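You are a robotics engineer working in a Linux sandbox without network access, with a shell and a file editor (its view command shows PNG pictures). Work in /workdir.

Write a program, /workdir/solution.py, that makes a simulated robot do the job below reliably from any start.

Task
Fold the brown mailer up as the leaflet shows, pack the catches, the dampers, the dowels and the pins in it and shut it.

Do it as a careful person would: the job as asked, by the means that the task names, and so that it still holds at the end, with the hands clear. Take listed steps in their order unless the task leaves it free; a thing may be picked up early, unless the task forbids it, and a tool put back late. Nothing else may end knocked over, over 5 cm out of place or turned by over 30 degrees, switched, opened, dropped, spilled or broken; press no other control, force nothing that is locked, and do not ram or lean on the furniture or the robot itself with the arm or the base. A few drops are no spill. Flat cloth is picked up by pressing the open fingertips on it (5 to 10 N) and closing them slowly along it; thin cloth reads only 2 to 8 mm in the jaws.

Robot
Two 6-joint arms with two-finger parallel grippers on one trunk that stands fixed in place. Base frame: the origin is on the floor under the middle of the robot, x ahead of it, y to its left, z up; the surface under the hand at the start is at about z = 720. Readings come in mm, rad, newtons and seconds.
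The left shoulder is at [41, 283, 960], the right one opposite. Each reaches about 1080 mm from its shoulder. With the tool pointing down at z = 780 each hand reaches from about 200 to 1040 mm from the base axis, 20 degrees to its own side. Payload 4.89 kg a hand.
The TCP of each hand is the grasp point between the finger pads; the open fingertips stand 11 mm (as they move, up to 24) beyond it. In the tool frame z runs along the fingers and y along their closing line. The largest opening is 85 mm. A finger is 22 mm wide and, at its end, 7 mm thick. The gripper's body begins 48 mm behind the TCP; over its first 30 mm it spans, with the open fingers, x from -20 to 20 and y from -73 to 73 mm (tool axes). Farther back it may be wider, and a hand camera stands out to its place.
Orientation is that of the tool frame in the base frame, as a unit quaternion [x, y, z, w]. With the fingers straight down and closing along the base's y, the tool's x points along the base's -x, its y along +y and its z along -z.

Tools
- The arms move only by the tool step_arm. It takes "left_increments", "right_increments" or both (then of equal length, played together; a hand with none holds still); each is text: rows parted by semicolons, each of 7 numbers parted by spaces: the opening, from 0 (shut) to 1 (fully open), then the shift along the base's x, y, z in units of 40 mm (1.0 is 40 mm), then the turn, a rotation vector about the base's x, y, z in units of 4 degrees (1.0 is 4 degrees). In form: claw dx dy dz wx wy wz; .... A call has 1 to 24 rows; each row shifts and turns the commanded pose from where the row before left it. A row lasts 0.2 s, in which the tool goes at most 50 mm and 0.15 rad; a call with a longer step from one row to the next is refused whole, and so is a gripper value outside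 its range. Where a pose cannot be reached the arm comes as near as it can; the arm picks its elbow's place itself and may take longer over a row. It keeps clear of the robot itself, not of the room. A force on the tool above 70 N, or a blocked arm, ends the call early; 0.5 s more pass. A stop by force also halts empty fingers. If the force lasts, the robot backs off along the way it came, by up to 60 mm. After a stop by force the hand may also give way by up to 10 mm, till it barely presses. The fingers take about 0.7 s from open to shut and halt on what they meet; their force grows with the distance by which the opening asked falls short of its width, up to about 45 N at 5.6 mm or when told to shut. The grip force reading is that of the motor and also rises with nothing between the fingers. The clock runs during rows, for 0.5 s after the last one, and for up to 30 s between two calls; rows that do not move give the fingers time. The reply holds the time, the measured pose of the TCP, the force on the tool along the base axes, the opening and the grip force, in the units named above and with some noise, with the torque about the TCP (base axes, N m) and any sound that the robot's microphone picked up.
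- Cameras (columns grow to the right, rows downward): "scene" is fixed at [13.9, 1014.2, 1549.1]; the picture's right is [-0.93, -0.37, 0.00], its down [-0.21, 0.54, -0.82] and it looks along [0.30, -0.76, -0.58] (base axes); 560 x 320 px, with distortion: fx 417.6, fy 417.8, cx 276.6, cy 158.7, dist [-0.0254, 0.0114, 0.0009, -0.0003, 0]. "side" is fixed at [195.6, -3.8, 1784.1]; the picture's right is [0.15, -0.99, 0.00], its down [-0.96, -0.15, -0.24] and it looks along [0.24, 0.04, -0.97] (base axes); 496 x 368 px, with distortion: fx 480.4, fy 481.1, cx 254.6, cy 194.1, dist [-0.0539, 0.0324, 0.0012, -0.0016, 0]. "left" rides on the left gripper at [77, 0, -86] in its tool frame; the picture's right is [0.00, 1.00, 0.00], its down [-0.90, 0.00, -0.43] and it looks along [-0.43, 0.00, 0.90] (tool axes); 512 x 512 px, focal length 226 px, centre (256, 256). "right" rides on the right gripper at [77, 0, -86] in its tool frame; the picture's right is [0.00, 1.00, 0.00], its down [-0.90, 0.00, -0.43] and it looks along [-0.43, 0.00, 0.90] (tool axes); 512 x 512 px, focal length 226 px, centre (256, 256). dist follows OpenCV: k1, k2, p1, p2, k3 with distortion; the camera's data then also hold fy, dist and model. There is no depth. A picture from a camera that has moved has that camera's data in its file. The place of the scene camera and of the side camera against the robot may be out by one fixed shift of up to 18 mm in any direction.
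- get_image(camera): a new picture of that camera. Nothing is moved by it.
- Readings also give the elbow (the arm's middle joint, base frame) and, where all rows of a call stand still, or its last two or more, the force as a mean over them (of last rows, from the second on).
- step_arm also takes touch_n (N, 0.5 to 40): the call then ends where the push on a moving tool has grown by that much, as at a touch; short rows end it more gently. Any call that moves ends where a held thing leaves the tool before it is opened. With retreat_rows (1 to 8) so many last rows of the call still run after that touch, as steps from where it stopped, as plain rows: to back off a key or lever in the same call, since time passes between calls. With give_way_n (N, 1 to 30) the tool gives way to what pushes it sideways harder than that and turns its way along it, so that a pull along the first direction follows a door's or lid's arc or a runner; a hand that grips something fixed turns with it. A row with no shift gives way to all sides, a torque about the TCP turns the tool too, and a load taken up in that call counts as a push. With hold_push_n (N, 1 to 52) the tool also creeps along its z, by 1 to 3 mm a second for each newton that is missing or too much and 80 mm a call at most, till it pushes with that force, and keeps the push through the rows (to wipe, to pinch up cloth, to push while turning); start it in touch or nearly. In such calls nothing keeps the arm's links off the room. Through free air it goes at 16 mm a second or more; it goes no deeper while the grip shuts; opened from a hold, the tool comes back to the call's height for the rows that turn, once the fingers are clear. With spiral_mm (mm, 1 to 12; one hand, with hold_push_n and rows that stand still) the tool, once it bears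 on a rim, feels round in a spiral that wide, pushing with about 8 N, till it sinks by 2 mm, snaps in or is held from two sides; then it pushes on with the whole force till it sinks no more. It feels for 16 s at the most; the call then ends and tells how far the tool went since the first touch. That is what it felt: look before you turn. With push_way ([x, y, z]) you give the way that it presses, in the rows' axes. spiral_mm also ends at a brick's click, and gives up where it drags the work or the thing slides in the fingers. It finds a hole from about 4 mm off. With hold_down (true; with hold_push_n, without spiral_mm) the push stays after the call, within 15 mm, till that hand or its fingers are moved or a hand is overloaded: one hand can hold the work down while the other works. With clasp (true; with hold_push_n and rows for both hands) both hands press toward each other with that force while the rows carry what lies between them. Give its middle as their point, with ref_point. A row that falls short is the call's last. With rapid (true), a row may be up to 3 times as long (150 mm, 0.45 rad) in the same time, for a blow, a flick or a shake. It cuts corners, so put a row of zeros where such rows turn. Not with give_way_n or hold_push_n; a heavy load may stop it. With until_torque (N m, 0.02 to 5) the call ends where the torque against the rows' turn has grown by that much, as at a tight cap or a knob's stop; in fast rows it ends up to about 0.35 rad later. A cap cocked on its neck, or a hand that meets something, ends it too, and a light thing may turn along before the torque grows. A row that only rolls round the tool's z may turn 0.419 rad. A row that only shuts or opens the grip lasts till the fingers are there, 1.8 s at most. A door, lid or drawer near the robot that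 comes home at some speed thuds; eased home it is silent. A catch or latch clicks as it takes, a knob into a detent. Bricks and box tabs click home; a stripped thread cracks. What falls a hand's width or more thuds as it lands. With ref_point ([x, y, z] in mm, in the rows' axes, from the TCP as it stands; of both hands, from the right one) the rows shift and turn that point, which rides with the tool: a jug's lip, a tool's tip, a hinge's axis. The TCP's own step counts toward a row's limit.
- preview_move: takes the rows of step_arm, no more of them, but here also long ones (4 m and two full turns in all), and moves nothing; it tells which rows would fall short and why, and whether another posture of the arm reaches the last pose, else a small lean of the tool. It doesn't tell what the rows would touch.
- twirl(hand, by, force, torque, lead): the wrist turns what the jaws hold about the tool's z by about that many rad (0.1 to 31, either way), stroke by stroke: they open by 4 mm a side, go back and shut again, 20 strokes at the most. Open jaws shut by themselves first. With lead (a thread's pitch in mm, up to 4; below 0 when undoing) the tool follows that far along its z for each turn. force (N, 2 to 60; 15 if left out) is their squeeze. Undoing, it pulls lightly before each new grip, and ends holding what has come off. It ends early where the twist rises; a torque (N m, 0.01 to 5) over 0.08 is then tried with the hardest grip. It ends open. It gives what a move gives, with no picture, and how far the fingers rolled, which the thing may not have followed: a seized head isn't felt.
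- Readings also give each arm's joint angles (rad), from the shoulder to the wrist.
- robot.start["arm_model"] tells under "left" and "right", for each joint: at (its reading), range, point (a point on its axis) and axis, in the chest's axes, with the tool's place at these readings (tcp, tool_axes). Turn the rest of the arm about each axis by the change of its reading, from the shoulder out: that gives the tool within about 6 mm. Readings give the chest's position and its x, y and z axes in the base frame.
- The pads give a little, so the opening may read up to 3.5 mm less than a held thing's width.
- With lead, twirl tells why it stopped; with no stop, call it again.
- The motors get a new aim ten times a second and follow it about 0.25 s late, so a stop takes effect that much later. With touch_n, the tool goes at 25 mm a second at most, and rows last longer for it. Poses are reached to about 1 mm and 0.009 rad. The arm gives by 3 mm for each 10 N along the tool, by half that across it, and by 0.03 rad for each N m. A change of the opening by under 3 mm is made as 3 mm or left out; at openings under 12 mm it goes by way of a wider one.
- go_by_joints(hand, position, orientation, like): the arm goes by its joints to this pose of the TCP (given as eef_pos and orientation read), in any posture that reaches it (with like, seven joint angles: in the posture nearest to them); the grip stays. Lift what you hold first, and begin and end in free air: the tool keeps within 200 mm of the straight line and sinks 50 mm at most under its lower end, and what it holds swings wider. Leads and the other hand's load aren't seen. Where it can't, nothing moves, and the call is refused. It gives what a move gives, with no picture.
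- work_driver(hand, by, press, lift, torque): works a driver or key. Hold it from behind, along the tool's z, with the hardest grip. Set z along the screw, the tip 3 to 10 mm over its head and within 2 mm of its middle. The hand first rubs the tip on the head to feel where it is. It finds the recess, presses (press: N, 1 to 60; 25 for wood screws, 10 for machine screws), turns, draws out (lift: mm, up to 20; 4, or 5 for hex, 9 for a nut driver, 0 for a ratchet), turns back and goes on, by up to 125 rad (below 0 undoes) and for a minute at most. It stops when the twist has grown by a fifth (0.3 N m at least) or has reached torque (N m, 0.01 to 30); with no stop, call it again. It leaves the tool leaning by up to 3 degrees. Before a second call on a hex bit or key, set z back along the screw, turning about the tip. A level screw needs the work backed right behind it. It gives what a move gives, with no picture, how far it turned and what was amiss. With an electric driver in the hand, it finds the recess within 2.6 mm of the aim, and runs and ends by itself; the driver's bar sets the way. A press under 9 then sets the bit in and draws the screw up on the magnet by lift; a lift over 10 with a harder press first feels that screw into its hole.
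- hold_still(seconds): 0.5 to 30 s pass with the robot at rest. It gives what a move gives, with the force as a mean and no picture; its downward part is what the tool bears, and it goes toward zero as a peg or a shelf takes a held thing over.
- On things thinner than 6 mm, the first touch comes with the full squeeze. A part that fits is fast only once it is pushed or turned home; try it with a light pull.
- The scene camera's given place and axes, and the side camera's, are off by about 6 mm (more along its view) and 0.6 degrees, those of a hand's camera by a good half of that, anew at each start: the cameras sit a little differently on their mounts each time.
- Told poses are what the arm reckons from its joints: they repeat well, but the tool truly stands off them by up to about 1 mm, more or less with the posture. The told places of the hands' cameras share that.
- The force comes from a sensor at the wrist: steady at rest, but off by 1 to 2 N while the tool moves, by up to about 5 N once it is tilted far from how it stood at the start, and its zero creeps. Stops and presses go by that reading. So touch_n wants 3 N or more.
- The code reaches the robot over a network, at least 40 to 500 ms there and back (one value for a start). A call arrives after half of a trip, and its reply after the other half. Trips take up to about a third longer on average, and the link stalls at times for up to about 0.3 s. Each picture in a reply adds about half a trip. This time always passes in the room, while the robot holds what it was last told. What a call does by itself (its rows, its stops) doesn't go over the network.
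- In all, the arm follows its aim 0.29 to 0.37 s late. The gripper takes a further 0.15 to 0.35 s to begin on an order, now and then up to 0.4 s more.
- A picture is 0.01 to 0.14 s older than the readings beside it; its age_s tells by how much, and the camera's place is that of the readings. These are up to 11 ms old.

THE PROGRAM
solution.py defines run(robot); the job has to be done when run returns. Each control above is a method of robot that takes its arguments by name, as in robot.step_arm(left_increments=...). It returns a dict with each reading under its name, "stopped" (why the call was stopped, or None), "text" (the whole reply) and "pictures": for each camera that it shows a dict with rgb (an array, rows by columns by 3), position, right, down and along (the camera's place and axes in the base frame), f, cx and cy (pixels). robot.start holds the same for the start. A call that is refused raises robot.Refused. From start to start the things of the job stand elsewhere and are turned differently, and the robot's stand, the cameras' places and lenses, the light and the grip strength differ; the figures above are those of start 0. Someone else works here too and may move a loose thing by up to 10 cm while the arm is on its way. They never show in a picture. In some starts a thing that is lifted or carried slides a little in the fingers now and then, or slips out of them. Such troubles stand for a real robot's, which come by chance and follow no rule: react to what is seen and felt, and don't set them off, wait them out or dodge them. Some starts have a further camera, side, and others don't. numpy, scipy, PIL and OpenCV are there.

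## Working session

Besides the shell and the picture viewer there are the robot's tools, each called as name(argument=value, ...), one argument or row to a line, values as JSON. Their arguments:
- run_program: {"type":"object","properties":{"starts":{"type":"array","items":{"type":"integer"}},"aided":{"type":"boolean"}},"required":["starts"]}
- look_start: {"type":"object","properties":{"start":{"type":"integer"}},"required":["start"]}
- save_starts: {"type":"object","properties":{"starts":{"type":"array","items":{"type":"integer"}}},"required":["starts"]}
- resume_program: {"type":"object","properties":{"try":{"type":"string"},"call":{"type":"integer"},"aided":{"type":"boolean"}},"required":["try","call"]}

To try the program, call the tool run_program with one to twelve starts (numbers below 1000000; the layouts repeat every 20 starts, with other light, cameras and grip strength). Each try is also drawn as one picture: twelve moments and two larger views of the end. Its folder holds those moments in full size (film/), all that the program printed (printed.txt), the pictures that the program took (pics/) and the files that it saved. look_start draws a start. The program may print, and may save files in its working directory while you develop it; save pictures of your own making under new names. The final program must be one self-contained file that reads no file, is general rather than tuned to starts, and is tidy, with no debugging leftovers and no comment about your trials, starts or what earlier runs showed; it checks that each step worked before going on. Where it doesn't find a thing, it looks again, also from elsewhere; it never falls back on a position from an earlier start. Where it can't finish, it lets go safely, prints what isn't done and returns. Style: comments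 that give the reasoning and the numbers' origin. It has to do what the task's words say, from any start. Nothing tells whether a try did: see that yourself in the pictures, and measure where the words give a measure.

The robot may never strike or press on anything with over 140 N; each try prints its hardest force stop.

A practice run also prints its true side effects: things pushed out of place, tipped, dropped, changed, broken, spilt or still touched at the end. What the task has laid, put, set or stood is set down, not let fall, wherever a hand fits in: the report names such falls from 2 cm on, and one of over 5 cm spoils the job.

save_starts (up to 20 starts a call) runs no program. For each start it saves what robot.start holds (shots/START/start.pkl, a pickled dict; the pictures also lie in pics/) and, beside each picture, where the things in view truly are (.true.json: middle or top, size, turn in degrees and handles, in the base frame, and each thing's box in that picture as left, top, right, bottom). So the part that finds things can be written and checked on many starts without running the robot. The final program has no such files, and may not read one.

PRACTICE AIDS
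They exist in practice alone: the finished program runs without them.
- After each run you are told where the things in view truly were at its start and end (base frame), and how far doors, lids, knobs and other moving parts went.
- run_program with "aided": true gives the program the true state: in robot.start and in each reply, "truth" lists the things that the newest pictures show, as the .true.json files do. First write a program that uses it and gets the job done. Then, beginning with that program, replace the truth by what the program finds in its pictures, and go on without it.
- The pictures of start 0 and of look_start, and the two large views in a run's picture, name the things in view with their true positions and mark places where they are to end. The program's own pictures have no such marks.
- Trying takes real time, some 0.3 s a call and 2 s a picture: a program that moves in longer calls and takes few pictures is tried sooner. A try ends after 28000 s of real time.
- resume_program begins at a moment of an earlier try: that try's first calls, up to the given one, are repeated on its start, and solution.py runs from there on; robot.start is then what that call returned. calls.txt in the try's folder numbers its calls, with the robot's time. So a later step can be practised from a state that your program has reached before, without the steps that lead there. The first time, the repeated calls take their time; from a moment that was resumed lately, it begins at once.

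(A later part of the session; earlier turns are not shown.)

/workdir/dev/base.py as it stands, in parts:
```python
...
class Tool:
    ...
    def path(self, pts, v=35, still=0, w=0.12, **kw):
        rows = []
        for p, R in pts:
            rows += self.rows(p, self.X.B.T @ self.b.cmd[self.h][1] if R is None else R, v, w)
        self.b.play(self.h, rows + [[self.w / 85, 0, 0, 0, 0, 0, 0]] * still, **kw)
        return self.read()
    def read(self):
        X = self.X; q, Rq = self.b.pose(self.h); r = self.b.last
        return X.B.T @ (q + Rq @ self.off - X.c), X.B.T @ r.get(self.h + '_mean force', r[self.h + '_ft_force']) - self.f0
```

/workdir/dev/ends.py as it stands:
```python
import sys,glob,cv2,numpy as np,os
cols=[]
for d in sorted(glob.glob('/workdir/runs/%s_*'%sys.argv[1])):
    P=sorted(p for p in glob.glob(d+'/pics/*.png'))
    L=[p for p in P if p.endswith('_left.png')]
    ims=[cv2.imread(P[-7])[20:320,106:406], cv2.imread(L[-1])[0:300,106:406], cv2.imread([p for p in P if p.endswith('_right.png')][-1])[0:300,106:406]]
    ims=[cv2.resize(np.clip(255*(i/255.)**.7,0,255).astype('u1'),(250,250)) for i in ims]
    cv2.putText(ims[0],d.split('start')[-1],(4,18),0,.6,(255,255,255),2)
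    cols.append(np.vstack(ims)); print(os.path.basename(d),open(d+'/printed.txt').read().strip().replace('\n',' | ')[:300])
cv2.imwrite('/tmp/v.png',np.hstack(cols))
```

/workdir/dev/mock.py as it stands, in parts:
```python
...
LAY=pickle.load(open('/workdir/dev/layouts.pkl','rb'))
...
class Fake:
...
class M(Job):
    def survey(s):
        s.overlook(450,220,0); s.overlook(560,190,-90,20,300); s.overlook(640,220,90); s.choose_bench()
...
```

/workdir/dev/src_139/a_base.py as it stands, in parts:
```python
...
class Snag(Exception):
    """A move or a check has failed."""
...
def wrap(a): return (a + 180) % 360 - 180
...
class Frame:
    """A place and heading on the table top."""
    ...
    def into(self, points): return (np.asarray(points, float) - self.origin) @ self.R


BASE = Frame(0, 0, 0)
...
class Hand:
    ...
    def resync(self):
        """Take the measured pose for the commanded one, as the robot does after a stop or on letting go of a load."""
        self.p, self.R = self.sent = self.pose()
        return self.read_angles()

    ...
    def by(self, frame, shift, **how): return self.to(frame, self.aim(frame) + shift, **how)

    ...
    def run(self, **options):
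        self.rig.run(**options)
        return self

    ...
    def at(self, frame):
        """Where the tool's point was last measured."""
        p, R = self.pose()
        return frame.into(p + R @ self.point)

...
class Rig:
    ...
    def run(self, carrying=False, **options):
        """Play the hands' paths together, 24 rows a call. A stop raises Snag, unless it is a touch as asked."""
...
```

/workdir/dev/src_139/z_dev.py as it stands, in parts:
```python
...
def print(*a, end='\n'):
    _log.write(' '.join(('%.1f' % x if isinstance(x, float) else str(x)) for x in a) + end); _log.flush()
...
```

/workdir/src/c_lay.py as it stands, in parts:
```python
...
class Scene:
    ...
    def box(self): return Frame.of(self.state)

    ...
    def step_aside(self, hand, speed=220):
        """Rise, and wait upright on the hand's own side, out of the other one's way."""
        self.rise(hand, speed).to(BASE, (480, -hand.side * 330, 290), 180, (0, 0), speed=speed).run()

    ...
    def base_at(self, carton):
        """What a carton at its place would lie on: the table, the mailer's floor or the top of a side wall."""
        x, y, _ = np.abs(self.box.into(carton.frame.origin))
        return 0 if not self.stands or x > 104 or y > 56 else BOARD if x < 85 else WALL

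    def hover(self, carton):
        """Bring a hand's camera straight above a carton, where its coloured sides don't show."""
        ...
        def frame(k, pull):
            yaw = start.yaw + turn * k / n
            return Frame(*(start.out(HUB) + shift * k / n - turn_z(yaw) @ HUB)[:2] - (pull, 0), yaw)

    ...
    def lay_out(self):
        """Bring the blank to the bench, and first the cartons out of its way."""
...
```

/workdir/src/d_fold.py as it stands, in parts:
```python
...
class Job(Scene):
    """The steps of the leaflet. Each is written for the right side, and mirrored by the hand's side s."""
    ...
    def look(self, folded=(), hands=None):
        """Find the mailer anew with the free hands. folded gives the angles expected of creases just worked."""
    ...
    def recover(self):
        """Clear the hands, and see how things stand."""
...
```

```bash
cd /workdir; sed -n 331,640p src/d_fold.py; cat dev/mock.py
```

```text
        y = -36 if first else -10
        for inner, outer, z, steps in ((65, 100, 12, 5), (65, 100, 6, 3), (80, 99.5, 6, 6), (91.5, 98, 6, 6)):
            self.span(hand, vec(inner, y, z), (outer, y, z), steps).wait(2 * (z == 6))
        hand.wait(5, 0).run()
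        rep(hand, box, 'clamp'); peek(self, 'clamp'); need(not INJECT.pop(('spring', s), 0), 'injected spring')  #D
        need(7 < hand.width < 12.5, 'the inner wall has not come down')      # outer wall, ear, inner wall: 9 mm

    def enter_tabs(self, hand):
        """A clamped side springs open again unless its tabs are in their slots. So the jaws stay round it and tilt,
        till the palm between them, then 43 mm above their tips, bears on the wall's top with 10 to 15 N."""
        box, hand.point = self.box, vec(*END)
        x = hand.wait(6, 9.6).settle().aim(box)[0]            # loose enough to slide, tight enough to guide the tabs
        hand.to(box, (x, 25, 22), lean=(0, -45), speed=30, rate=20).rest()
        hand.tare(); peek(self, 'tilted'); rep(hand, box)  #D
        hand.to(box, (x, 25, 11), speed=5).rest()
        rep(hand, box, 'palm'); peek(self, 'palm')  #D
        hand.wait(4, 24).settle().by(box, (0, -40, 65))

    def press_top(self, hand, x, y):
        """Press a rolled wall down by 7 mm, or 20 N, to seat its tabs in their slots. The hand leans off the lid."""
        box, x = self.box, hand.side * x
        hand.to(box, (x, y, 72), -90, (0, -8 if y < 0 else -20), 0, END).wait(3).settle().tare()
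        hand.to(box, (x, y, 61), speed=20).to(box, (x, y, 51), speed=5).rest()
        rep(hand, box, 'top')  #D
        hand.by(box, (0, 0, 25), speed=60).run()

    def sprung(self, hand): return hand.side in self.rolled and self.angle('outer', hand.side) < 80

    def close_side(self, hand):
        """Roll a side in. Its two tabs enter their slots only while the front wall is upright."""
        s, other = hand.side, hand.other
        if not self.sprung(hand):
            self.raise_side(hand)
        if self.locked:
            self.hold_front(other)
            self.roll_side(hand)
        else:
            need(not self.sprung(hand), 'both sides have sprung open')
            self.hold_front(hand)
            self.hold_lid(other)
            self.let_go(other)
            self.roll_side(hand)
            self.holder = None
            other.wait(4, 40).settle().by(self.box, (0, 0, 75)).to(self.box, (-s * 120, -62, 230), lean=(-s * 15, 0))
            self.pinch_front(other)
        self.enter_tabs(hand)

    def lock_side(self, hand):
        """Close a side, unless its tabs keep it upright already, and press it home."""
        s = hand.side
        if s in self.locked:
            return
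        home = 2 * len(self.locked) + 2                       # each tab clicks once, and nothing else does
        if self.angle('outer', s) < 80:
            self.close_side(hand)
        self.hold_front(hand.other)
        # The tabs click 8 degrees short of square; a second press, a little aside on the narrow top, seats the wall.
        for k, (x, y) in enumerate(((93, -10), (95, 5), (93.5, 22), (93.5, -28))):
            if k < 2 or self.rig.clicks < home:
                self.press_top(hand, x, y)
                peek(self, 'top')  #D
        hand.to(self.box, (s * 200, -10, 130))
        need(self.rig.clicks >= home, 'the tabs have not clicked home')
        self.locked.add(s)
        self.state.update({(name, s): 90 for name in ('outer', 'top', 'inner', 'front ear', 'back ear')})
        # The back wall has come upright, and its ear may have borne the other side down.
        self.look({'back': 88, ('outer', -s): self.angle('outer', -s)} if -s not in self.rolled else {'back': 88})

    def lock_sides(self):
        """A side that has sprung open comes last, when the other one keeps the front and back wall upright for it."""
        for hand in sorted((self.right, self.left), key=self.sprung):
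            self.lock_side(hand)

    # ------------------------------------------------------------ the cartons

    def put_in(self, hand, carton):
        """The cartons lie in one layer, two by two. Open fingers don't fit between them and the walls, so each is
        let go with the fingertips just over its neighbours, 8 mm above the floor."""
        box, (x, y) = self.box, carton.slot
        u, v, z = hand.aim(box)
        if not carton.base:
            # Low over the table, and round the wings, which reach out to 133.
            s = math.copysign(1, u)
            if v > 0:
                hand.to(box, (s * max(abs(u), 235), v, z)).to(box, (s * 230, 0, z), -90, (0, -15))
            if v > 0 or abs(u) > 165:
                hand.to(box, (s * 165, -15, z), -90, (0, -15))
        hand.by(box, (0, 0, WALL + 20 - z), speed=100).to(box, (x, y - 6, WALL + 20), -90, (0, -15), speed=235)
        if fault(self, hand, carton): return  #D
        need(self.carry(hand.to(box, (x, y, 50), speed=60), carton), 'lost the ' + carton.name)
        self.set_down(hand.to(box, (x, y, 19.5), speed=20), carton.length + 4).by(box, (0, -20, 80))

    def lay_flat(self, hand, carton):
        """Set a carton that stands on an end or a side down beside the mailer, tilted so far that it settles flat."""
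        box, x, z = self.box, hand.side * 230, WALL + carton.height
        hand.by(box, (0, 0, z - hand.aim(box)[2]), speed=100).to(box, (x, 0, z), -90, (0, -15))
        hand.to(box, (x, 0, 70), lean=(0, 45)).to(box, (x, 0, 50), speed=60)
        need(self.carry(hand, carton), 'lost the ' + carton.name)
        self.set_down(hand.to(box, (x, 0, 16), speed=20), carton.span + 20, 4).by(box, (0, 0, 80))

    def topple(self, hand, carton):
        """Stroke inward over a side wall. That lays down a carton that stands or leans there: a tall one is pushed,
        and one that is level with the wall is dragged by its top, 18 mm till it tips."""
        box, (x, y, _) = self.box, self.box.into(carton.frame.origin)
        s, y, z = math.copysign(1, x), np.clip(y, -36, 24), np.clip(carton.top, 54, WALL + 1)
        hand.to(box, (s * 135, y, 130), -90, (0, -15), 0, END).settle().to(box, (s * 135, y, WALL + 6), speed=80).run()
        hand.to(box, (s * 83, y, WALL + 6), speed=25).to(box, (s * 82, y, z + 1.5), speed=6)
        hand.to(box, (s * 50, y, z - 1), speed=15).to(box, (s * 35, y, 44), speed=15).wait().run(touch_n=25)
        hand.by(box, (0, 0, 80))

    def make_room(self, hand, carton):
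        """Shift the mailer away from a carton that has come to lie too near it for the hand."""
        shift = -math.copysign(80, self.box.into(carton.frame.origin)[0])
        self.rise(hand).run()
        self.stand = Frame(*self.box.out((shift, 0, 0))[:2], -90)
        self.hold_front(hand.other)
        self.let_go()

    def seated(self, carton):
        """Does it lie flat in its slot? 9 mm off, it would come under a wing or the flap."""
        off = self.box.into(carton.frame.origin)[:2] - carton.slot
        square = abs(sin(carton.frame.yaw - self.box.yaw)) < .25
        return carton.height == carton.HEIGHT and square and np.abs(off).max() < 9

    def pack(self, carton):
        """Bring a carton to its slot, from wherever and however it lies, and see it there."""
        if self.holder:
            self.let_go()
        self.fetch_back()
        taken = False
        for _ in range(6):
            hand = self.spot(carton)
            # One that has fallen in is set down anew. If the fingers can't get at it, it may stay if it lies low.
            if carton.base == BOARD and (taken and self.seated(carton) or carton.tries > 1 and carton.top < 45):
                if carton.name in NEW: print(self.box.into(SEEN[carton.name]['centre']) - (*carton.slot, 0), SEEN[carton.name]['tilt'])  #D
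                hand.to(self.box, (hand.side * 230, -30, 190), -90, speed=220, rate=40)
                return
            approach = (self.hand_balls(self.grip_frame(carton), 15, (0, 0, carton.grip + z)) for z in (0, 52))
            if not carton.base and not all(map(self.clears_mailer, approach)):
                self.make_room(hand, carton)
                continue
            carton.tries += carton.base == BOARD
            self.look(hands=[hand.other])
            taken = self.take(hand, carton, 15)
            if taken:
                (self.put_in if carton.height == carton.HEIGHT else self.lay_flat)(hand, carton)
            elif carton.base:
                self.topple(hand, carton)
        raise Snag('the %s do not come to their place' % carton.name)

    # ------------------------------------------------------------ the lid

    def fold_wing(self, hand, gap):
        """The front finger wipes the wing round, and the jaws then clamp it back against the lid, to this gap."""
        box, s, w, z = self.box, hand.side, 40, 112
        hand.to(box, (s * 200, 100, 190), -90 + 90 * s, (s * 55, 0), w, (0, 0, reach(w))).settle()
        hand.to(box, (s * 120, 95, z))
        for a in range(-10, 101, 10):
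            x, y = (87, 54 + w / 2 + BALL) + polar(30, -a) + polar(10, 90 - a)
            hand.to(box, (s * x, y, z), speed=40)
        hand.wait().to(box, (s * 58, 49, z), speed=40).wait().to(box, (s * 58, 42.5, z), w=26, steps=3).wait()
        hand.to(box, (s * 58, 54 + BOARD / 2 - max(gap, BOARD) / 2, z), w=gap, steps=5).wait(4).run()
        rep(hand, box, 'wing')  #D
        need(hand.width < 14, 'a wing does not fold back')    # doubled back, lid and wing are 8 to 10 mm thick

    def fold_lid(self):
        """The wings go to 170 degrees, to stand square. The flap gets 112: its spring then keeps the lid shut."""
        left, right = self.hands
        self.look({'lid': self.angle('lid')})
        self.fetch_back()
        box = self.box
        # The flap is folded second, so if it is bent the right wing is too, and then needs no hold on the lid.
        straight = self.angle('flap') < 20
        if straight:
            up = polar(1, self.angle('back') + self.angle('lid'))
            left.to(box, (-120, 40, 260), 180, (-15, 0), 50, END).to(box, (-40, *(LID_HINGE + 195 * up))).settle()
            left.to(box, (-10, *(LID_HINGE + 130 * up)), speed=80).to(box, (-10, 54, 148), speed=60)
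            left.wait(6, 0).by(box, (0, 0, -1.5)).rest()
            self.pinched(left, 'lid')
        self.fold_wing(right, 0)
        if straight:
            left.wait(4, 40).settle().by(box, (-25, 0, 95)).run()
        # The right hand's clamp now holds the lid and bears the mailer down, while the left wipes the flap forward.
        right.by(box, (0, 0, -1.5))
        left.to(box, (0, 85, 250), 180, (-15, 0), 0, TIP).settle().to(box, (0, 70, 197), speed=80)
        for a in range(0, 113, 8):
            left.to(box, (0, *((54, 161.2) + polar(36, 90 + a) + polar(SKIN, a))), speed=30)
        left.wait().to(box, (0, 10, 240), speed=80).to(box, (-200, 60, 250))
        self.fold_wing(left, 10)
        for hand in self.hands:
            hand.wait(4, 24)
        self.rig.run()
        for hand in self.hands:
            hand.wait()
        self.rig.run()
        for hand in self.hands:
            hand.resync().by(box, (hand.side * 82, 0, 57), speed=80)
        self.look({('wing', -1): 95, ('wing', 1): 100, 'flap': 55})
        need(min(self.angle('wing', -1), self.angle('wing', 1)) > 84, 'a wing would meet its wall')
        need(self.angle('flap') > 35, 'the flap is not bent')

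    def square_wing(self, hand):
        """The right wing was clamped hard to hold the lid, and has kept 104 degrees. Its crease is stiff enough to stay
        where a fingertip, which comes in under the flap, puts it."""
        box, z = self.box, 108
        x, y = (87, 54) + polar(36, -95) - (6.5 + BOARD / 2, 0)      # 6.5: half of the shut fingertips
        hand.to(box, (0, -30, 200), -90, (-35, -35)).to(box, (55, 15, z)).to(box, (x, y, z), speed=20).wait(3)
        hand.to(box, (55, 15, z), speed=60).to(box, (25, -25, z + 12)).to(box, (0, -35, 225))

    def straddle(self, hand, slope, flap, **how):
        """Put the fingertips on the lid and on the flap, 30 mm to either side of their crease."""
        crease = LID_HINGE + polar(104.6, 180 - slope)
        a = crease + polar(30, -slope) + polar(SKIN, 90 - slope)
        b = crease + polar(30, 180 - slope + flap) + polar(SKIN, 90 - slope + flap)
        w, lean = np.linalg.norm(a - b) - 2 * BALL, slope - flap / 2
        return hand.to(self.box, (PUSH, *(a + b) / 2), 180, (0, lean), w, (0, 0, reach(w) - BALL), **how)

    def shut(self):
        """One hand holds the mailer down. The other lowers the lid, with the flap bent to 113 degrees, at which its
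        edge passes 8 mm behind the front wall. slope is the lid's angle over the tray."""
        self.fetch_back()
        box, hand = self.box, self.left
        slope = min(90, 180 - self.angle('back') - self.angle('lid'))

        def push_lid(slope, lean, above=0, **how):
            place = LID_HINGE + polar(74.6, 180 - slope) + polar(SKIN, 90 - slope) + polar(above, 90 - lean)
            far_tip = 0, hand.w / 2 + BALL, reach(hand.w) - BALL
            return hand.to(box, (PUSH, *place), 180, (0, lean), point=far_tip, **how)

        tucked = slope < 28                                   # lower than that, the flap's edge is inside already
        if not tucked:
            self.right.to(box, (200, -30, 150), -90, (40, 0), 0, TIP)
            hand.to(box, (-120, 0, 235), -90, (-20, 0), 0, END)
            self.press(self.right, (93.8, -30, WALL), -90, (40, 0), 18)
        if slope > 80:
            self.square_wing(hand)
        hand.to(box, (-100, 20, 240), 180, (0, 10), 80, END)
        lean = min(25, slope)
        push_lid(slope + 3, lean, 190 - 1.2 * slope).settle()
        push_lid(slope + 3, lean, 15, speed=80)
        if not tucked:
            # The far finger first draws the lid forward: at the upright lid a straddling hand would be out of reach.
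            # The near finger rises meanwhile, so as to come down on the flap's face and not on its edge.
            drawn = min(slope, 56)
            for slope, lean in np.linspace((slope, lean), (drawn, drawn - 12), 12):
                push_lid(slope, lean, speed=40)
            peek(self, 'drawn'); rep(hand, box); rep(self.right, box)  #D
            self.straddle(hand, slope, 25, steps=4).wait(3)
            self.straddle(hand, slope, 45, steps=3).wait()
            self.straddle(hand, slope, 70, steps=3).wait()
            peek(self, '70'); rep(hand, box); rep(self.right, box)  #D
            self.straddle(hand, slope - 2, 92, steps=4).wait(3)
            self.straddle(hand, slope - 4, 113, steps=4).wait(4).run()
            peek(self, 'bent'); rep(hand, box)  #D
            need(hand.width < hand.w + 2.5, 'the flap does not bend')
            for slope in np.linspace(slope - 6, 22, 10):
                self.straddle(hand, slope, 113, steps=1 if slope > 40 else 2)
            hand.rest()
            peek(self, 'in'); rep(hand, box)  #D
            need(hand.at(box)[2] - hand.aim(box)[2] < 3.5, 'the flap has not entered')
            # The holding finger overhangs its wall by 2 or 3 mm, and would be in the way of the lid's edge.
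            self.right.by(box, (0, 0, 8), speed=30).by(box, (60, 0, 60)).run()
            peek(self, 'free'); rep(hand, box)  #D
        # From here the finger on the lid pushes alone.
        for slope in np.linspace(slope - 1, 0, 8):
            push_lid(slope, 0, speed=20, rate=25)
        hand.wait().by(box, (0, 0, -3), speed=5).rest()
        rep(hand, box, 'shut')  #D
        hand.by(box, (0, 0, 60), speed=40).run()
        shots = self.look({'flap': 89, 'lid': 89})
        if self.angle('lid') > 70:
            self.state['lid'] = lid_angle(shots, self.state)
        print('lid', self.angle('lid'))  #D
        need(self.angle('lid') > 87, 'the lid does not stay shut')

    # ------------------------------------------------------------ after a snag

    def release(self):
        """Let go of whatever is held, and draw both hands back, up and apart. A carton is set down first."""
        self.holder = None
        for hand in self.hands:
            hand.path, hand.point = [], vec(*END)
        # The hand that reaches farther across goes first, or the other would rise into its arm.
        for hand in sorted(self.hands, key=lambda hand: -hand.side * hand.at(BASE)[1]):
            hand.resync()
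            if hand.loaded and hand.squeeze > 12:
                hand.by(BASE, (0, 0, min(0, 4 - hand.aim(BASE)[2])), speed=20).wait().run(touch_n=6)
            hand.loaded = False
            hand.wait(5, min(hand.width + 16, 85) if hand.width > 1 else 0).settle()
            if hand.aim(BASE)[2] < 170:
                hand.by(BASE, -60 * hand.R[:, 2], speed=60)   # back along the fingers, out from under any overhang
            self.step_aside(hand, 100)

    def recover(self):
        """Clear the hands, and see how things stand."""
        self.release()
        if self.stands:
            loose = {name: angle for name, angle in self.state.items() if name in MAILER.panels and 20 < angle != 90}
            shots = self.look({'front': 88 if self.locked else 68, **loose})
            for s in self.rolled - self.locked:
                # A side that the fingers have missed is still straight, and is begun anew.
                straight = {**self.state, ('top', s): 0, ('inner', s): 0}
                straight['outer', s] = scan_fold(shots, straight, ('outer', s), range(0, 61, 5))
                print('STRAIGHT?', straight['outer', s], brown_within(shots, straight), brown_within(shots, self.state))  #D
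                if brown_within(shots, straight) > brown_within(shots, self.state):
                    self.state = straight
                    self.rolled.remove(s)
        elif self.bench:
            self.review()
# offline kinematic check of the whole job: python3 dev/mock.py NSEEDS [layouts...]
import pickle,glob,sys,os,types,collections
os.environ['OMP_NUM_THREADS']=os.environ['OPENBLAS_NUM_THREADS']='1'
S=''.join(l for f in sorted(glob.glob(os.environ.get('SRC','/workdir/src')+'/[a-e]_*.py')) for l in open(f) if not l.rstrip().endswith('#D'))
exec(S)
np.set_printoptions(suppress=True,precision=1,linewidth=200)
LAY=pickle.load(open('/workdir/dev/layouts.pkl','rb'))
def rod(a,t):
    K=np.array([(0,-a[2],a[1]),(a[2],0,-a[0]),(-a[1],a[0],0)]); return np.eye(3)+math.sin(t)*K+(1-math.cos(t))*K@K
class Arm:
    def __init__(s,m):
        k=[0,1,3,4,5,6]; s.at=np.array(m['at'])[k]; s.q=s.at.copy(); s.rng=np.array(m['range'])[k]
        s.pt=np.array(m['point'])[k]+(0,0,960); s.ax=np.array(m['axis'])[k]; s.ax/=np.linalg.norm(s.ax,axis=1)[:,None]
        s.tcp=np.array(m['tcp'])+(0,0,960); s.R0=Rotation.from_matrix(np.array(m['tool_axes']).T).as_matrix()
    def fk(s,q):
        R=np.eye(3); t=np.zeros(3); P=[];A=[]
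        for p,a,d in zip(s.pt,s.ax,q-s.at):
            P.append(R@p+t); A.append(R@a); Q=rod(a,d); t=t+R@(p-Q@p); R=R@Q
        return R@s.tcp+t,R@s.R0,np.array(P),np.array(A)
    def ik(s,p,R):
        q=s.q.copy()
        for i in range(25):
            x,X,P,A=s.fk(q); e=np.r_[p-x,300*cv2.Rodrigues(R@X.T)[0][:,0]]
            if np.abs(e).max()<.3: break
            J=np.vstack([np.cross(A,x-P).T,300*A.T]); q+=np.clip(np.linalg.solve(J.T@J+np.eye(6)*20,J.T@e),-.3,.3)
        else: return 'no ik',None
        m=np.minimum(q-s.rng[:,0],s.rng[:,1]-q)
        if m.min()<0: return 'joint %d'%(m.argmin()+1),None
        s.q=q; s.P=P; return None,m
def segd(a,b,c,d):
    t=np.linspace(0,1,8)[:,None]; return np.linalg.norm((a+t*(b-a))[:,None]-(c+t*(d-c))[None],axis=2).min()
class Fake:
    class Refused(Exception): pass
    def __init__(s,n):
        st=pickle.load(open('/workdir/shots/%d/start.pkl'%n,'rb')); s.arm={h:Arm(st['arm_model'][h]) for h in('left','right')}
        s.pose={h:(vec(*st[h+'_eef_pos']),Rotation.from_quat(st[h+'_orientation']).as_matrix()) for h in s.arm}; s.w={h:85 for h in s.arm}
        s.start=s.reply(''); s.low={}; s.stage=''; s.job=None; s.rows=0
        for h in s.arm: s.arm[h].ik(*s.pose[h])
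    def mark(s,k,v):
        if v<s.low.get(k,(1e9,))[0]: s.low[k]=(round(float(v),1),s.stage)
    def reply(s,text):
        r=dict(text=text,stopped=None)
        for h,(p,R) in s.pose.items(): r.update({h+'_eef_pos':p,h+'_orientation':Rotation.from_matrix(R).as_quat(),h+'_width':s.w[h],h+'_ft_force':(0,0,0),h+'_grasp_force':30})
        return r
    def step_arm(s,**k):
        rows={h:[vec(*map(float,r.split())) for r in k[h+'_increments'].split(';')] for h in s.arm if h+'_increments' in k}
        for i in range(len(next(iter(rows.values())))):
            s.rows+=1; moved=False
            for h in rows:
                r=rows[h][i]; p,R=s.pose[h]; s.w[h]=r[0]*85
                if not r[1:].any(): continue
                if np.linalg.norm(r[1:4])*40>50 or np.linalg.norm(r[4:])*4>8.59: raise s.Refused('long row %s'%r)
                p=p+40*r[1:4]; R=Rotation.from_rotvec(r[4:]*4,degrees=True).as_matrix()@R; moved=True
                why,m=s.arm[h].ik(p,R); rad=math.dist((p-242*R[:,2])[:2],(60,420 if h=='left' else -420))
                if not why and rad<285: why='body'
                if why: s.why='%s %s at %s'%(h,why,p.round()); return s.reply('out of reach')
                s.pose[h]=p,R; s.mark('roll',math.degrees(m[5])); s.mark('joint',math.degrees(m[:5].min())); s.mark('rad',rad); s.mark('tipx',(p+24*R[:,2])[0])
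                if s.job.table and s.rows%2:
                    mid,ra=map(np.array,zip(*balls(sum(hand_rods(s.w[h]),[]),p,R))); lo=mid[:,2]-ra<985
                    if lo.any(): s.mark('leaf',(s.job.table.gap(mid)-ra)[lo].min())
            if moved and s.rows%2:
                (p,R),(q,Q)=s.pose.values(); s.mark('hands',segd(p-130*R[:,2],p-300*R[:,2],q-130*Q[:,2],q-300*Q[:,2]))
                for (x,X),a in zip(((q,Q),(p,R)),s.arm.values()) if s.stage=='lay' else (): s.mark('arms',min(segd(x-50*X[:,2],x-300*X[:,2],a.P[i],a.P[i+1]) for i in (2,3,4)))
        return s.reply('')
real_need=need
def need(c,why):
    if not c and any(k in str(why) for k in('reach','cannot get','no free','does not come to its')): raise Snag(why)
def fit(shape,state,*a,**k): return state,None
def agreement(t): return 1
def lid_angle(*a): return 90
def ear_angle(*a): return 86
Rig.shoot=lambda s,*h:[__import__("types").SimpleNamespace(card=None)]
class M(Job):
    def survey(s):
        s.overlook(450,220,0); s.overlook(560,190,-90,20,300); s.overlook(640,220,90); s.choose_bench()
    def review(s): s.overlook(max(s.table.front+190,450),250,90)
    def spot(s,c):
        c.base=s.base_at(c); return s.hover(c)
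    def recognise(s,shots,state,folded): s.state=dict(state); return True
    def press(s,hand,place,spin,lean,n): hand.to(s.box,vec(*place)+(0,0,20),spin,lean,0,TIP).to(s.box,place).run()
    holds=staticmethod(lambda h,c:True)
    def put_in(s,hand,c):
        Job.put_in(s,hand,c); c.state=Frame(*s.box.out((*c.slot,0))[:2],s.box.yaw).state
def shove(job,rng,which):
    for _ in range(200):
        d=polar(rng.uniform(30,100),rng.uniform(0,360)); t=rng.uniform(-25,25)
        thing=job.state if which==4 else job.cartons[which].state; old=dict(thing)
        thing.update(x=old['x']+d[0],y=old['y']+d[1],yaw=old['yaw']+t)
        out=[o for o in MAILER.outlines(job.state)]; H=np.vstack(out); P=np.array([c.frame.origin for c in job.cartons if not c.base]); T=job.table
        ok=T.gap(H[H[:,2]<725]).min()>3 and job.box.origin[0]>T.front+60 and (which!=4 or H[:,0].min()>T.front-30)
        if len(P): ok=ok and distances(P[:,:2],out).min()>42 and T.gap(P).min()>42 and P[:,0].min()>T.front+42 and P[:,1].max()<T.left-42 and P[:,1].min()>T.right+42 and min([math.dist(a,b) for i,a in enumerate(P) for b in P[:i]]+[99])>80
        if ok: return (which,d.round(),round(t))
        thing.update(old)
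def trial(a):
    n,seed=a; L=LAY[n]; rng=np.random.default_rng(seed*20+n); robot=Fake(n); job=robot.job=M(robot); left,right=job.hands
    T=job.table=object.__new__(Table); T.front,T.left,T.right=L['tab'][:3]; T.leaflet=Frame(*(vec(*L['tab'][3:])+(seed>0)*rng.normal(0,(2,10,1))))
    job.state=Frame(*(vec(*L['m'])+(seed>0)*rng.normal(0,.5,3))).state
    for c,p in zip(job.cartons,L['c']): c.state=Frame(*p).state
    steps=[('survey',job.survey),('lay',job.lay_out),('back',job.fold_back),('earsL',partial(job.fold_ears,left)),('earsR',partial(job.fold_ears,right)),('raiseR',partial(job.raise_side,right)),('raiseL',partial(job.raise_side,left)),('lockR',partial(job.lock_side,right)),('lockL',partial(job.lock_side,left)),*[('pack'+c.name,partial(job.pack,c)) for c in job.cartons],('lid',job.fold_lid),('shut',job.shut)]
    when=rng.choice([0,0,0,9,13]); which=rng.choice([0,1,2,3,4,4,4]) if when<13 else 4; did=None; snags=[]
    for k,(name,f) in enumerate(steps[:int(os.environ.get('TO',99))]):
        robot.stage=name
        if k==12 and seed%3==2:
            c=Carton('x',50,30,(0,1),None); sg=rng.choice([-1,1]); c.state=Frame(*job.box.out((sg*150,0,0))[:2],0).state; job.make_room(job.hands[int(sg>0)],c)
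        if seed and k==when: did=(k,shove(job,rng,which))
        for t in range(5):
            try:
                if t: job.recover()
                f(); break
            except (Snag,Fake.Refused,StopIteration,ValueError,IndexError) as e: snags.append('%s: %r %s'%(name,e,getattr(robot,'why','') if 'reach' in str(e) else ''))
        else: return n,seed,did,False,snags,robot.low,robot.rows
    return n,seed,did,True,snags,robot.low,robot.rows
if __name__=='__main__':
    import multiprocessing as mp
    seeds=eval(sys.argv[1]); seeds=range(seeds) if isinstance(seeds,int) else seeds
    jobs=[(n,s) for s in seeds for n in (list(map(int,sys.argv[2:])) or range(20))]; bad=0; low={}
    for n,s,did,ok,snags,lo,rows in mp.Pool().imap(trial,jobs):
        bad+=not ok
        if snags: print(n,s,did,'OK' if ok else 'FAIL',len(snags),snags[0][:130],flush=True)
        for k,v in lo.items(): low.setdefault(k,[]).append((*v,n,s))
    print('failed',bad,'of',len(jobs))
    for k,v in low.items(): print(k,sorted(v)[:7])
```

```bash
cd /workdir; nproc; time python3 dev/mock.py 3 2>&1 | tail -20
```

```text
2
failed 0 of 60
roll [(16.4, 'lay', 16, 2), (20.5, 'lay', 18, 1), (21.5, 'lay', 18, 0), (21.6, 'lay', 18, 2), (29.6, 'lay', 6, 0), (30.1, 'lay', 6, 1), (30.7, 'lay', 6, 2)]
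joint [(1.4, 'lay', 5, 2), (8.9, 'lay', 0, 0), (8.9, 'lay', 0, 1), (8.9, 'lay', 0, 2), (11.6, 'lay', 9, 0), (11.6, 'lay', 9, 1), (12.0, 'earsL', 3, 0)]
rad [(304.3, 'shut', 0, 2), (304.3, 'shut', 3, 2), (304.3, 'shut', 6, 2), (304.3, 'shut', 14, 2), (304.3, 'shut', 17, 2), (306.5, 'lay', 9, 1), (306.6, 'lay', 9, 0)]
tipx [(287.8, 'back', 0, 0), (287.8, 'back', 0, 1), (287.8, 'back', 0, 2), (290.8, 'lay', 3, 2), (291.0, 'lay', 19, 2), (291.8, 'lay', 3, 0), (291.9, 'lay', 3, 1)]
hands [(160.2, 'lockR', 0, 0), (160.2, 'lockR', 1, 0), (160.2, 'lockR', 1, 1), (160.2, 'lockR', 1, 2), (160.2, 'lockR', 2, 1), (160.2, 'lockR', 3, 2), (160.2, 'lockR', 4, 0)]
arms [(246.4, 'lay', 3, 2), (247.5, 'lay', 3, 0), (249.9, 'lay', 3, 1), (259.5, 'lay', 5, 1), (268.2, 'lay', 8, 0), (268.5, 'lay', 8, 2), (268.8, 'lay', 2, 1)]
leaf [(15.8, 'packpins', 0, 0), (20.2, 'packpins', 0, 1), (20.6, 'packdampers', 1, 2), (21.5, 'packcatches', 6, 1), (22.6, 'packdampers', 1, 0), (25.0, 'packcatches', 10, 1), (25.1, 'packcatches', 10, 0)]
real	1m31.441s
user	2m56.204s
sys	0m0.332s
```

```bash
cd /workdir; rm -f /tmp/v.png; python3 dev/ends.py 139; ls -la /tmp/v.png; cat runs/139_start199/printed.txt; sed -n 235,262p runs/139_start199/calls.txt | cut -c1-220
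```

```text
139_start190 packing the catches: lost the catches | The mailer is folded, packed and shut.
139_start191 The mailer is folded, packed and shut.
139_start192 packing the dampers: lost the dampers | packing the pins: lost the pins | packing the pins: lost the pins | The mailer is folded, packed and shut.
139_start193 The mailer is folded, packed and shut.
139_start194 The mailer is folded, packed and shut.
139_start195 The mailer is folded, packed and shut.
139_start196 packing the pins: lost the pins | packing the pins: lost the pins | The mailer is folded, packed and shut.
139_start197 The mailer is folded, packed and shut.
139_start198 packing the catches: lost the catches | packing the dowels: lost the dowels | The mailer is folded, packed and shut.
139_start199 packing the dowels: lost the dowels | packing the dowels: a pose was out of reach | packing the dowels: stopped in row 7 (right hand): the force on the tool passed its limit at 77 N (the readings are from after the stop) (hand on the other arm); the commanded pose is now the measured one | packing t
-rw-r--r-- 1 agent agent 2646733 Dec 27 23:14 /tmp/v.png
packing the dowels: lost the dowels
packing the dowels: a pose was out of reach
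packing the dowels: stopped in row 7 (right hand): the force on the tool passed its limit at 77 N (the readings are from after the stop) (hand on the other arm); the commanded pose is now the measured one
packing the dowels: stopped in row 8 (right hand): the force on the tool passed its limit at 75 N (the readings are from after the stop) (hand on the other arm); the commanded pose is now the measured one
packing the dowels: stopped in row 3 (right hand): the arm was blocked (forearm on the other arm); the commanded pose is now the measured one
letting go: stopped in row 4 (right hand): the arm was blocked (forearm on the other arm); the commanded pose is now the measured one
Not done: packing the dowels, packing the pins, folding the wings and the flap, shutting the lid
235 651.6 s get_image
236 654.1 s step_arm
237 654.2 s get_image
238 656.8 s step_arm
239 659.4 s step_arm
240 661.8 s step_arm
241 666.1 s step_arm
242 667.5 s step_arm
243 669.7 s step_arm
244 671.9 s step_arm
245 674.5 s step_arm
246 677.5 s step_arm
247 680.1 s step_arm
248 680.3 s get_image
249 680.6 s get_image
250 686.6 s step_arm
251 688.5 s step_arm
252 688.6 s get_image
253 690.5 s step_arm
254 692.7 s step_arm
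255 694.6 s step_arm
256 696.9 s step_arm
257 699.0 s step_arm
258 701.2 s step_arm
259 702.4 s step_arm
260 704.6 s step_arm
261 706.0 s step_arm
```

View /tmp/v.png

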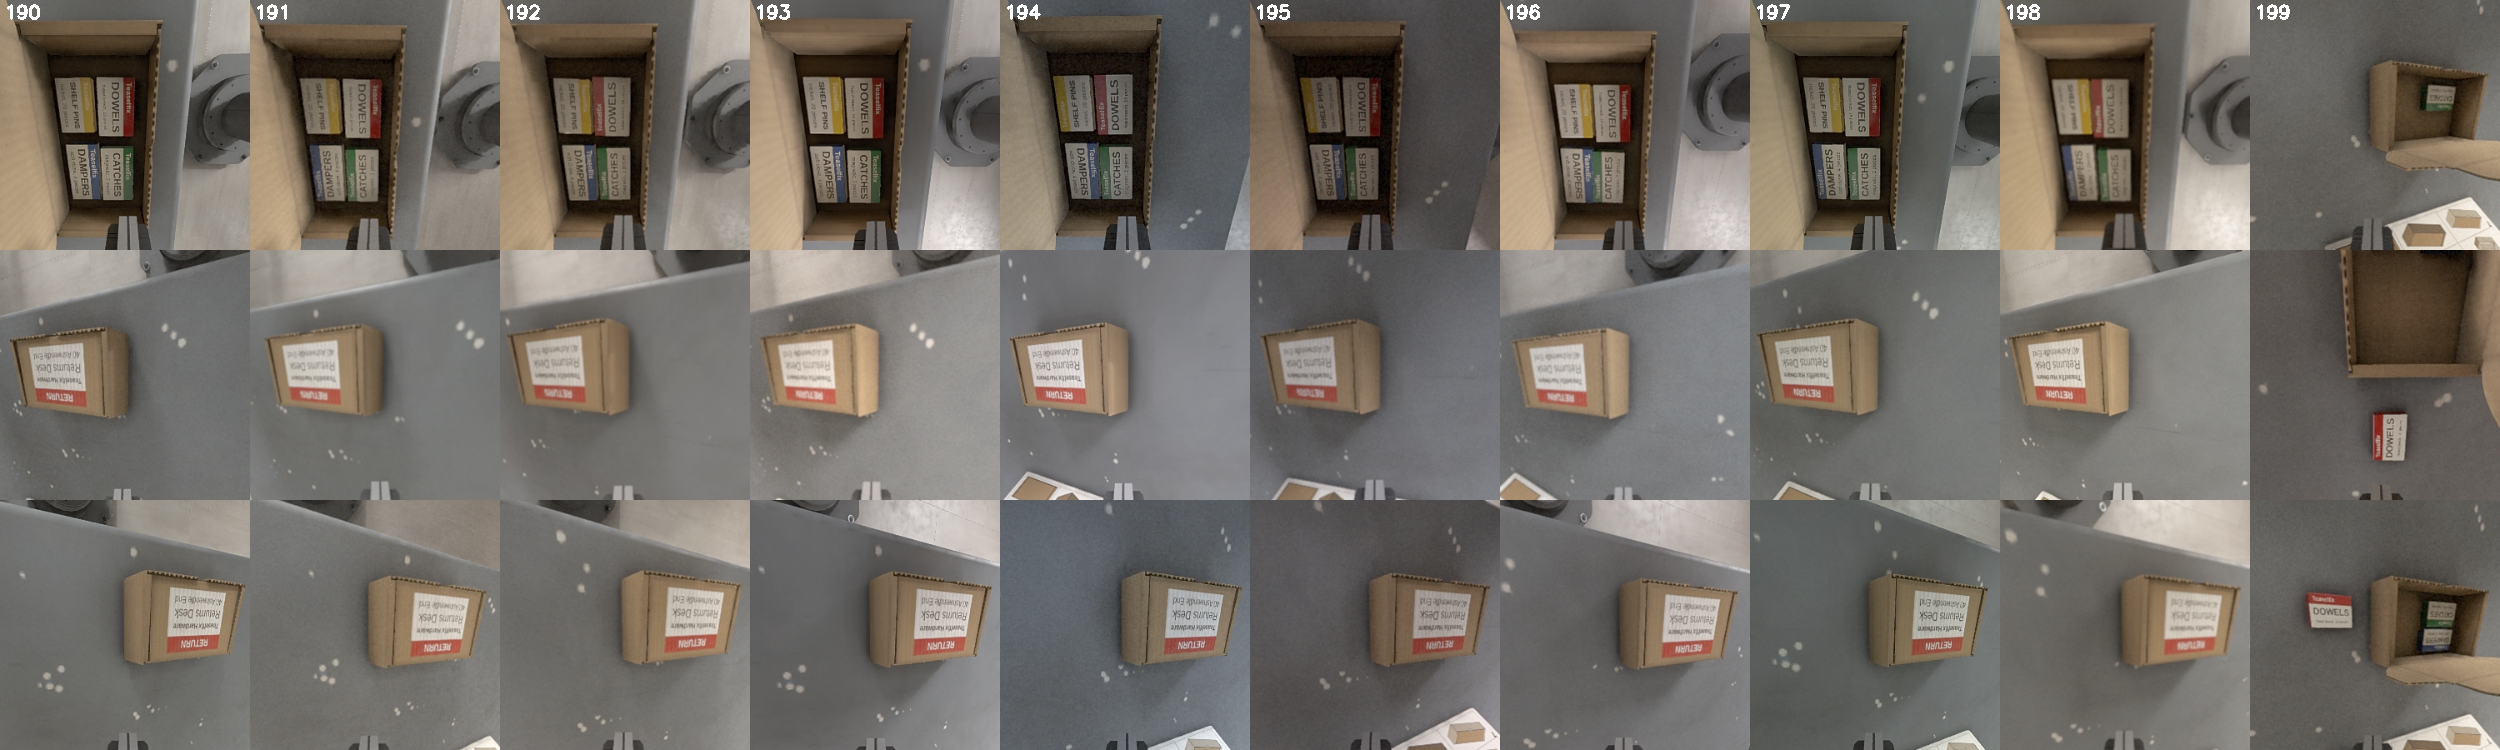

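```bash
cd /workdir; cat > dev/mock2.py <<'EOF'
# offline check of packing with lost cartons: python3 dev/mock2.py NSEEDS
import sys
src=open('/workdir/dev/mock.py').read().split("if __name__")[0].replace("if s.stage=='lay' else ()","if True else ()")
exec(src)
class M2(M):
    def spot(s,c):
        for _ in range(5):
            before,base,hand=c.frame.origin,s.base_at(c),s.hover(c)
            if getattr(c,'true',None): c.state=dict(c.true); c.true=None
            c.base=s.base_at(c)
            if math.dist(before,c.frame.origin)<20 and base==c.base: return hand
        raise Snag('still')
    def carry(s,hand,c):
        if s.losses and s.rng.random()<.6:
            s.losses-=1
            k=s.rng.integers(1,len(hand.path)); del hand.path[k:]; hand.p,hand.R,_=hand.path[-1]; hand.run().resync()
            c.state=Frame(*hand.at(BASE)[:2],hand.angles[0]+90).state
            for _ in range(99):
                t=Frame(*(hand.at(BASE)[:2]+s.rng.normal(0,25,2)),hand.angles[0]+90+s.rng.normal(0,25)); x,y,_=np.abs(s.box.into(t.origin))
                if (x>135 or y>90 or x<60 and y<30) and t.origin[0]>s.table.front+15: break
            c.true=t.state; s.log.append((c.name,s.box.into(c.frame.origin)[:2].round(),s.box.into(t.origin)[:2].round(),round(wrap(t.yaw-s.box.yaw))))
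            hand.loaded=False; hand.by(BASE,(0,0,70)).run(); return False
        return Job.carry(s,hand,c)
def need(c,why):
    if not c and any(k in str(why) for k in('reach','cannot get','no free','does not come to its','lost')): raise Snag(why)
def trial(a):
    n,seed=a; L=LAY[n]; rng=np.random.default_rng(seed*20+n); robot=Fake(n); job=robot.job=M2(robot); left,right=job.hands
    job.rng=rng; job.losses=0; job.log=[]
    T=job.table=object.__new__(Table); T.front,T.left,T.right=L['tab'][:3]; T.leaflet=Frame(*L['tab'][3:])
    job.state=Frame(*L['m']).state
    for c,p in zip(job.cartons,L['c']): c.state=Frame(*p).state
    job.survey(); job.lay_out(); job.state.update(job.stand.state,front=90,back=90); job.locked={1,-1}
    for h in job.hands: job.step_aside(h)
    job.look(); robot.low={}; job.losses=4; snags=[]
    for name,f in [('pack'+c.name,partial(job.pack,c)) for c in job.cartons]+[('lid',job.fold_lid)]:
        robot.stage=name
        for t in range(5):
            try:
                if t: job.recover()
                f(); break
            except (Snag,Fake.Refused,StopIteration,ValueError,IndexError) as e:
                if 'lost' not in str(e): snags.append('%s: %r %s %s'%(name,e,getattr(robot,'why','') if 'reach' in str(e) else '',job.log[-1:]))
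        else: return n,seed,False,snags,robot.low
    return n,seed,True,snags,robot.low
if __name__=='__main__':
    import multiprocessing as mp
    seeds=eval(sys.argv[1]); seeds=range(seeds) if isinstance(seeds,int) else seeds
    jobs=[(n,s) for s in seeds for n in (list(map(int,sys.argv[2:])) or range(20))]; bad=0; low={}
    for n,s,ok,snags,lo in mp.Pool().imap(trial,jobs):
        bad+=not ok
        if snags: print(n,s,'OK' if ok else 'FAIL',len(snags),snags[0][:230],flush=True)
        for k,v in lo.items(): low.setdefault(k,[]).append((*v,n,s))
    print('failed',bad,'of',len(jobs))
    for k,v in low.items(): print(k,sorted(v)[:7])
EOF
time python3 dev/mock2.py 5 2>&1 | tail -40; echo OLD; SRC=/workdir/dev/src_139 python3 - <<'EOF' 2>&1 | tail -3
print('skip')
EOF
```

```text
failed 0 of 100
roll [(38.0, 'lid', 6, 3), (38.0, 'lid', 9, 1), (38.0, 'lid', 15, 1), (38.0, 'lid', 17, 2), (38.0, 'lid', 19, 2), (42.0, 'lid', 12, 1), (47.7, 'lid', 0, 1)]
joint [(6.6, 'packdowels', 17, 3), (7.3, 'packdowels', 17, 4), (8.8, 'packcatches', 3, 0), (10.5, 'packpins', 15, 1), (12.2, 'packpins', 9, 0), (12.2, 'packpins', 9, 1), (12.2, 'packpins', 9, 2)]
rad [(292.7, 'packdowels', 17, 3), (298.5, 'packdowels', 17, 4), (307.1, 'packcatches', 3, 0), (314.5, 'packpins', 15, 1), (323.9, 'packcatches', 19, 1), (324.6, 'packdampers', 9, 0), (325.3, 'packpins', 9, 2)]
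tipx [(406.0, 'packpins', 17, 3), (407.7, 'packcatches', 6, 0), (408.0, 'packcatches', 0, 1), (408.0, 'packcatches', 9, 3), (408.0, 'packcatches', 19, 2), (408.0, 'packcatches', 19, 4), (408.0, 'packdampers', 0, 4)]
leaf [(15.8, 'packpins', 0, 1), (15.8, 'packpins', 0, 3), (15.8, 'packpins', 0, 4), (20.6, 'packpins', 0, 0), (20.6, 'packpins', 0, 2), (22.6, 'packdampers', 1, 0), (22.6, 'packdampers', 1, 3)]
hands [(178.6, 'packcatches', 5, 3), (181.9, 'packcatches', 1, 0), (187.3, 'packdampers', 11, 1), (227.7, 'packdampers', 11, 3), (228.4, 'packdowels', 18, 3), (229.7, 'packdampers', 4, 2), (231.4, 'packcatches', 9, 2)]
arms [(173.2, 'packcatches', 5, 3), (179.6, 'packcatches', 1, 0), (185.7, 'packdampers', 11, 1), (198.1, 'packdowels', 18, 3), (200.0, 'packdampers', 4, 2), (201.2, 'packpins', 6, 2), (202.0, 'packpins', 11, 2)]
OLD
skip
real	1m27.225s
user	2m51.815s
sys	0m0.211s
```

```bash
cd /workdir; sed -i 's/for h in job.hands: job.step_aside(h)/job.release()/' dev/mock2.py; SRC=/workdir/dev/src_139 python3 dev/mock2.py 3 2>&1 | tail -12 | cut -c1-260; diff -r dev/src_139 src | head -80
```

```text
failed 0 of 60
roll [(38.0, 'lid', 9, 1), (38.0, 'lid', 15, 1), (38.0, 'lid', 17, 2), (38.0, 'lid', 19, 2), (42.0, 'lid', 12, 1), (47.7, 'lid', 0, 1), (47.7, 'lid', 3, 2)]
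joint [(8.8, 'packcatches', 3, 0), (10.5, 'packpins', 15, 1), (12.2, 'packpins', 9, 0), (12.2, 'packpins', 9, 1), (12.2, 'packpins', 9, 2), (12.6, 'packpins', 15, 0), (12.6, 'packpins', 15, 2)]
rad [(307.1, 'packcatches', 3, 0), (314.5, 'packpins', 15, 1), (323.9, 'packcatches', 19, 1), (324.7, 'packdampers', 9, 0), (325.3, 'packpins', 9, 2), (325.8, 'packpins', 9, 1), (330.0, 'packpins', 15, 0)]
tipx [(407.7, 'packcatches', 6, 0), (408.0, 'packcatches', 0, 1), (408.0, 'packdampers', 3, 2), (408.0, 'packdampers', 19, 1), (408.0, 'packdampers', 19, 2), (408.0, 'packdowels', 9, 1), (408.0, 'packdowels', 15, 1)]
leaf [(15.8, 'packpins', 0, 1), (15.8, 'packpins', 0, 2), (20.6, 'packpins', 0, 0), (22.8, 'packcatches', 14, 1), (23.8, 'packdampers', 1, 0), (23.8, 'packdampers', 1, 1), (23.8, 'packdampers', 1, 2)]
hands [(23.5, 'packcatches', 12, 1), (39.2, 'packdampers', 9, 1), (162.3, 'packcatches', 4, 2), (162.3, 'packcatches', 9, 2), (162.3, 'packcatches', 16, 0), (162.3, 'packcatches', 19, 2), (162.4, 'packcatches', 15, 1)]
arms [(12.3, 'packcatches', 12, 1), (45.7, 'packdampers', 9, 1), (141.0, 'packcatches', 16, 0), (141.0, 'packcatches', 19, 2), (141.1, 'packcatches', 4, 2), (141.1, 'packcatches', 9, 2), (150.9, 'packcatches', 15, 1)]
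diff -r dev/src_139/c_lay.py src/c_lay.py
38a39,42
>     def step_aside(self, hand, speed=220):
>         """Rise, and wait upright on the hand's own side, out of the other one's way."""
>         self.rise(hand, speed).to(BASE, (480, -hand.side * 330, 290), 180, (0, 0), speed=speed).run()
> 
96c100,102
<     def hand_for(self, place): return self.left if place[1] > self.bench.origin[1] else self.right
---
>     def hand_for(self, place):
>         """Each hand keeps to its own side of the mailer, so that the arms never cross."""
>         return self.left if place[1] > (self.box if self.stands else self.bench).origin[1] else self.right
130c136,139
<         frame, box = self.grip_frame(carton), self.box
---
>         frame, box, hand = self.grip_frame(carton), self.box, self.hand_for(carton.frame.origin)
>         # The hand may stand 77 mm past the carton, and needs another 150 to the other hand.
>         if hand.side * (hand.other.aim(BASE)[1] - frame.origin[1]) < 227:
>             self.step_aside(hand.other)
133d141
<             hand = min(self.hands, key=lambda hand: math.hypot(*hand.aim(box)[:2]))
136d143
<         hand = self.hand_for(frame.origin)
diff -r dev/src_139/d_fold.py src/d_fold.py
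609c609
<         """Let go of whatever is held, and draw both hands back and up. A carton is set down first."""
---
>         """Let go of whatever is held, and draw both hands back, up and apart. A carton is set down first."""
613c613,614
<         for hand in self.hands:
---
>         # The hand that reaches farther across goes first, or the other would rise into its arm.
>         for hand in sorted(self.hands, key=lambda hand: -hand.side * hand.at(BASE)[1]):
621c622
<             self.rise(hand, 80).run()
---
>             self.step_aside(hand, 100)
```

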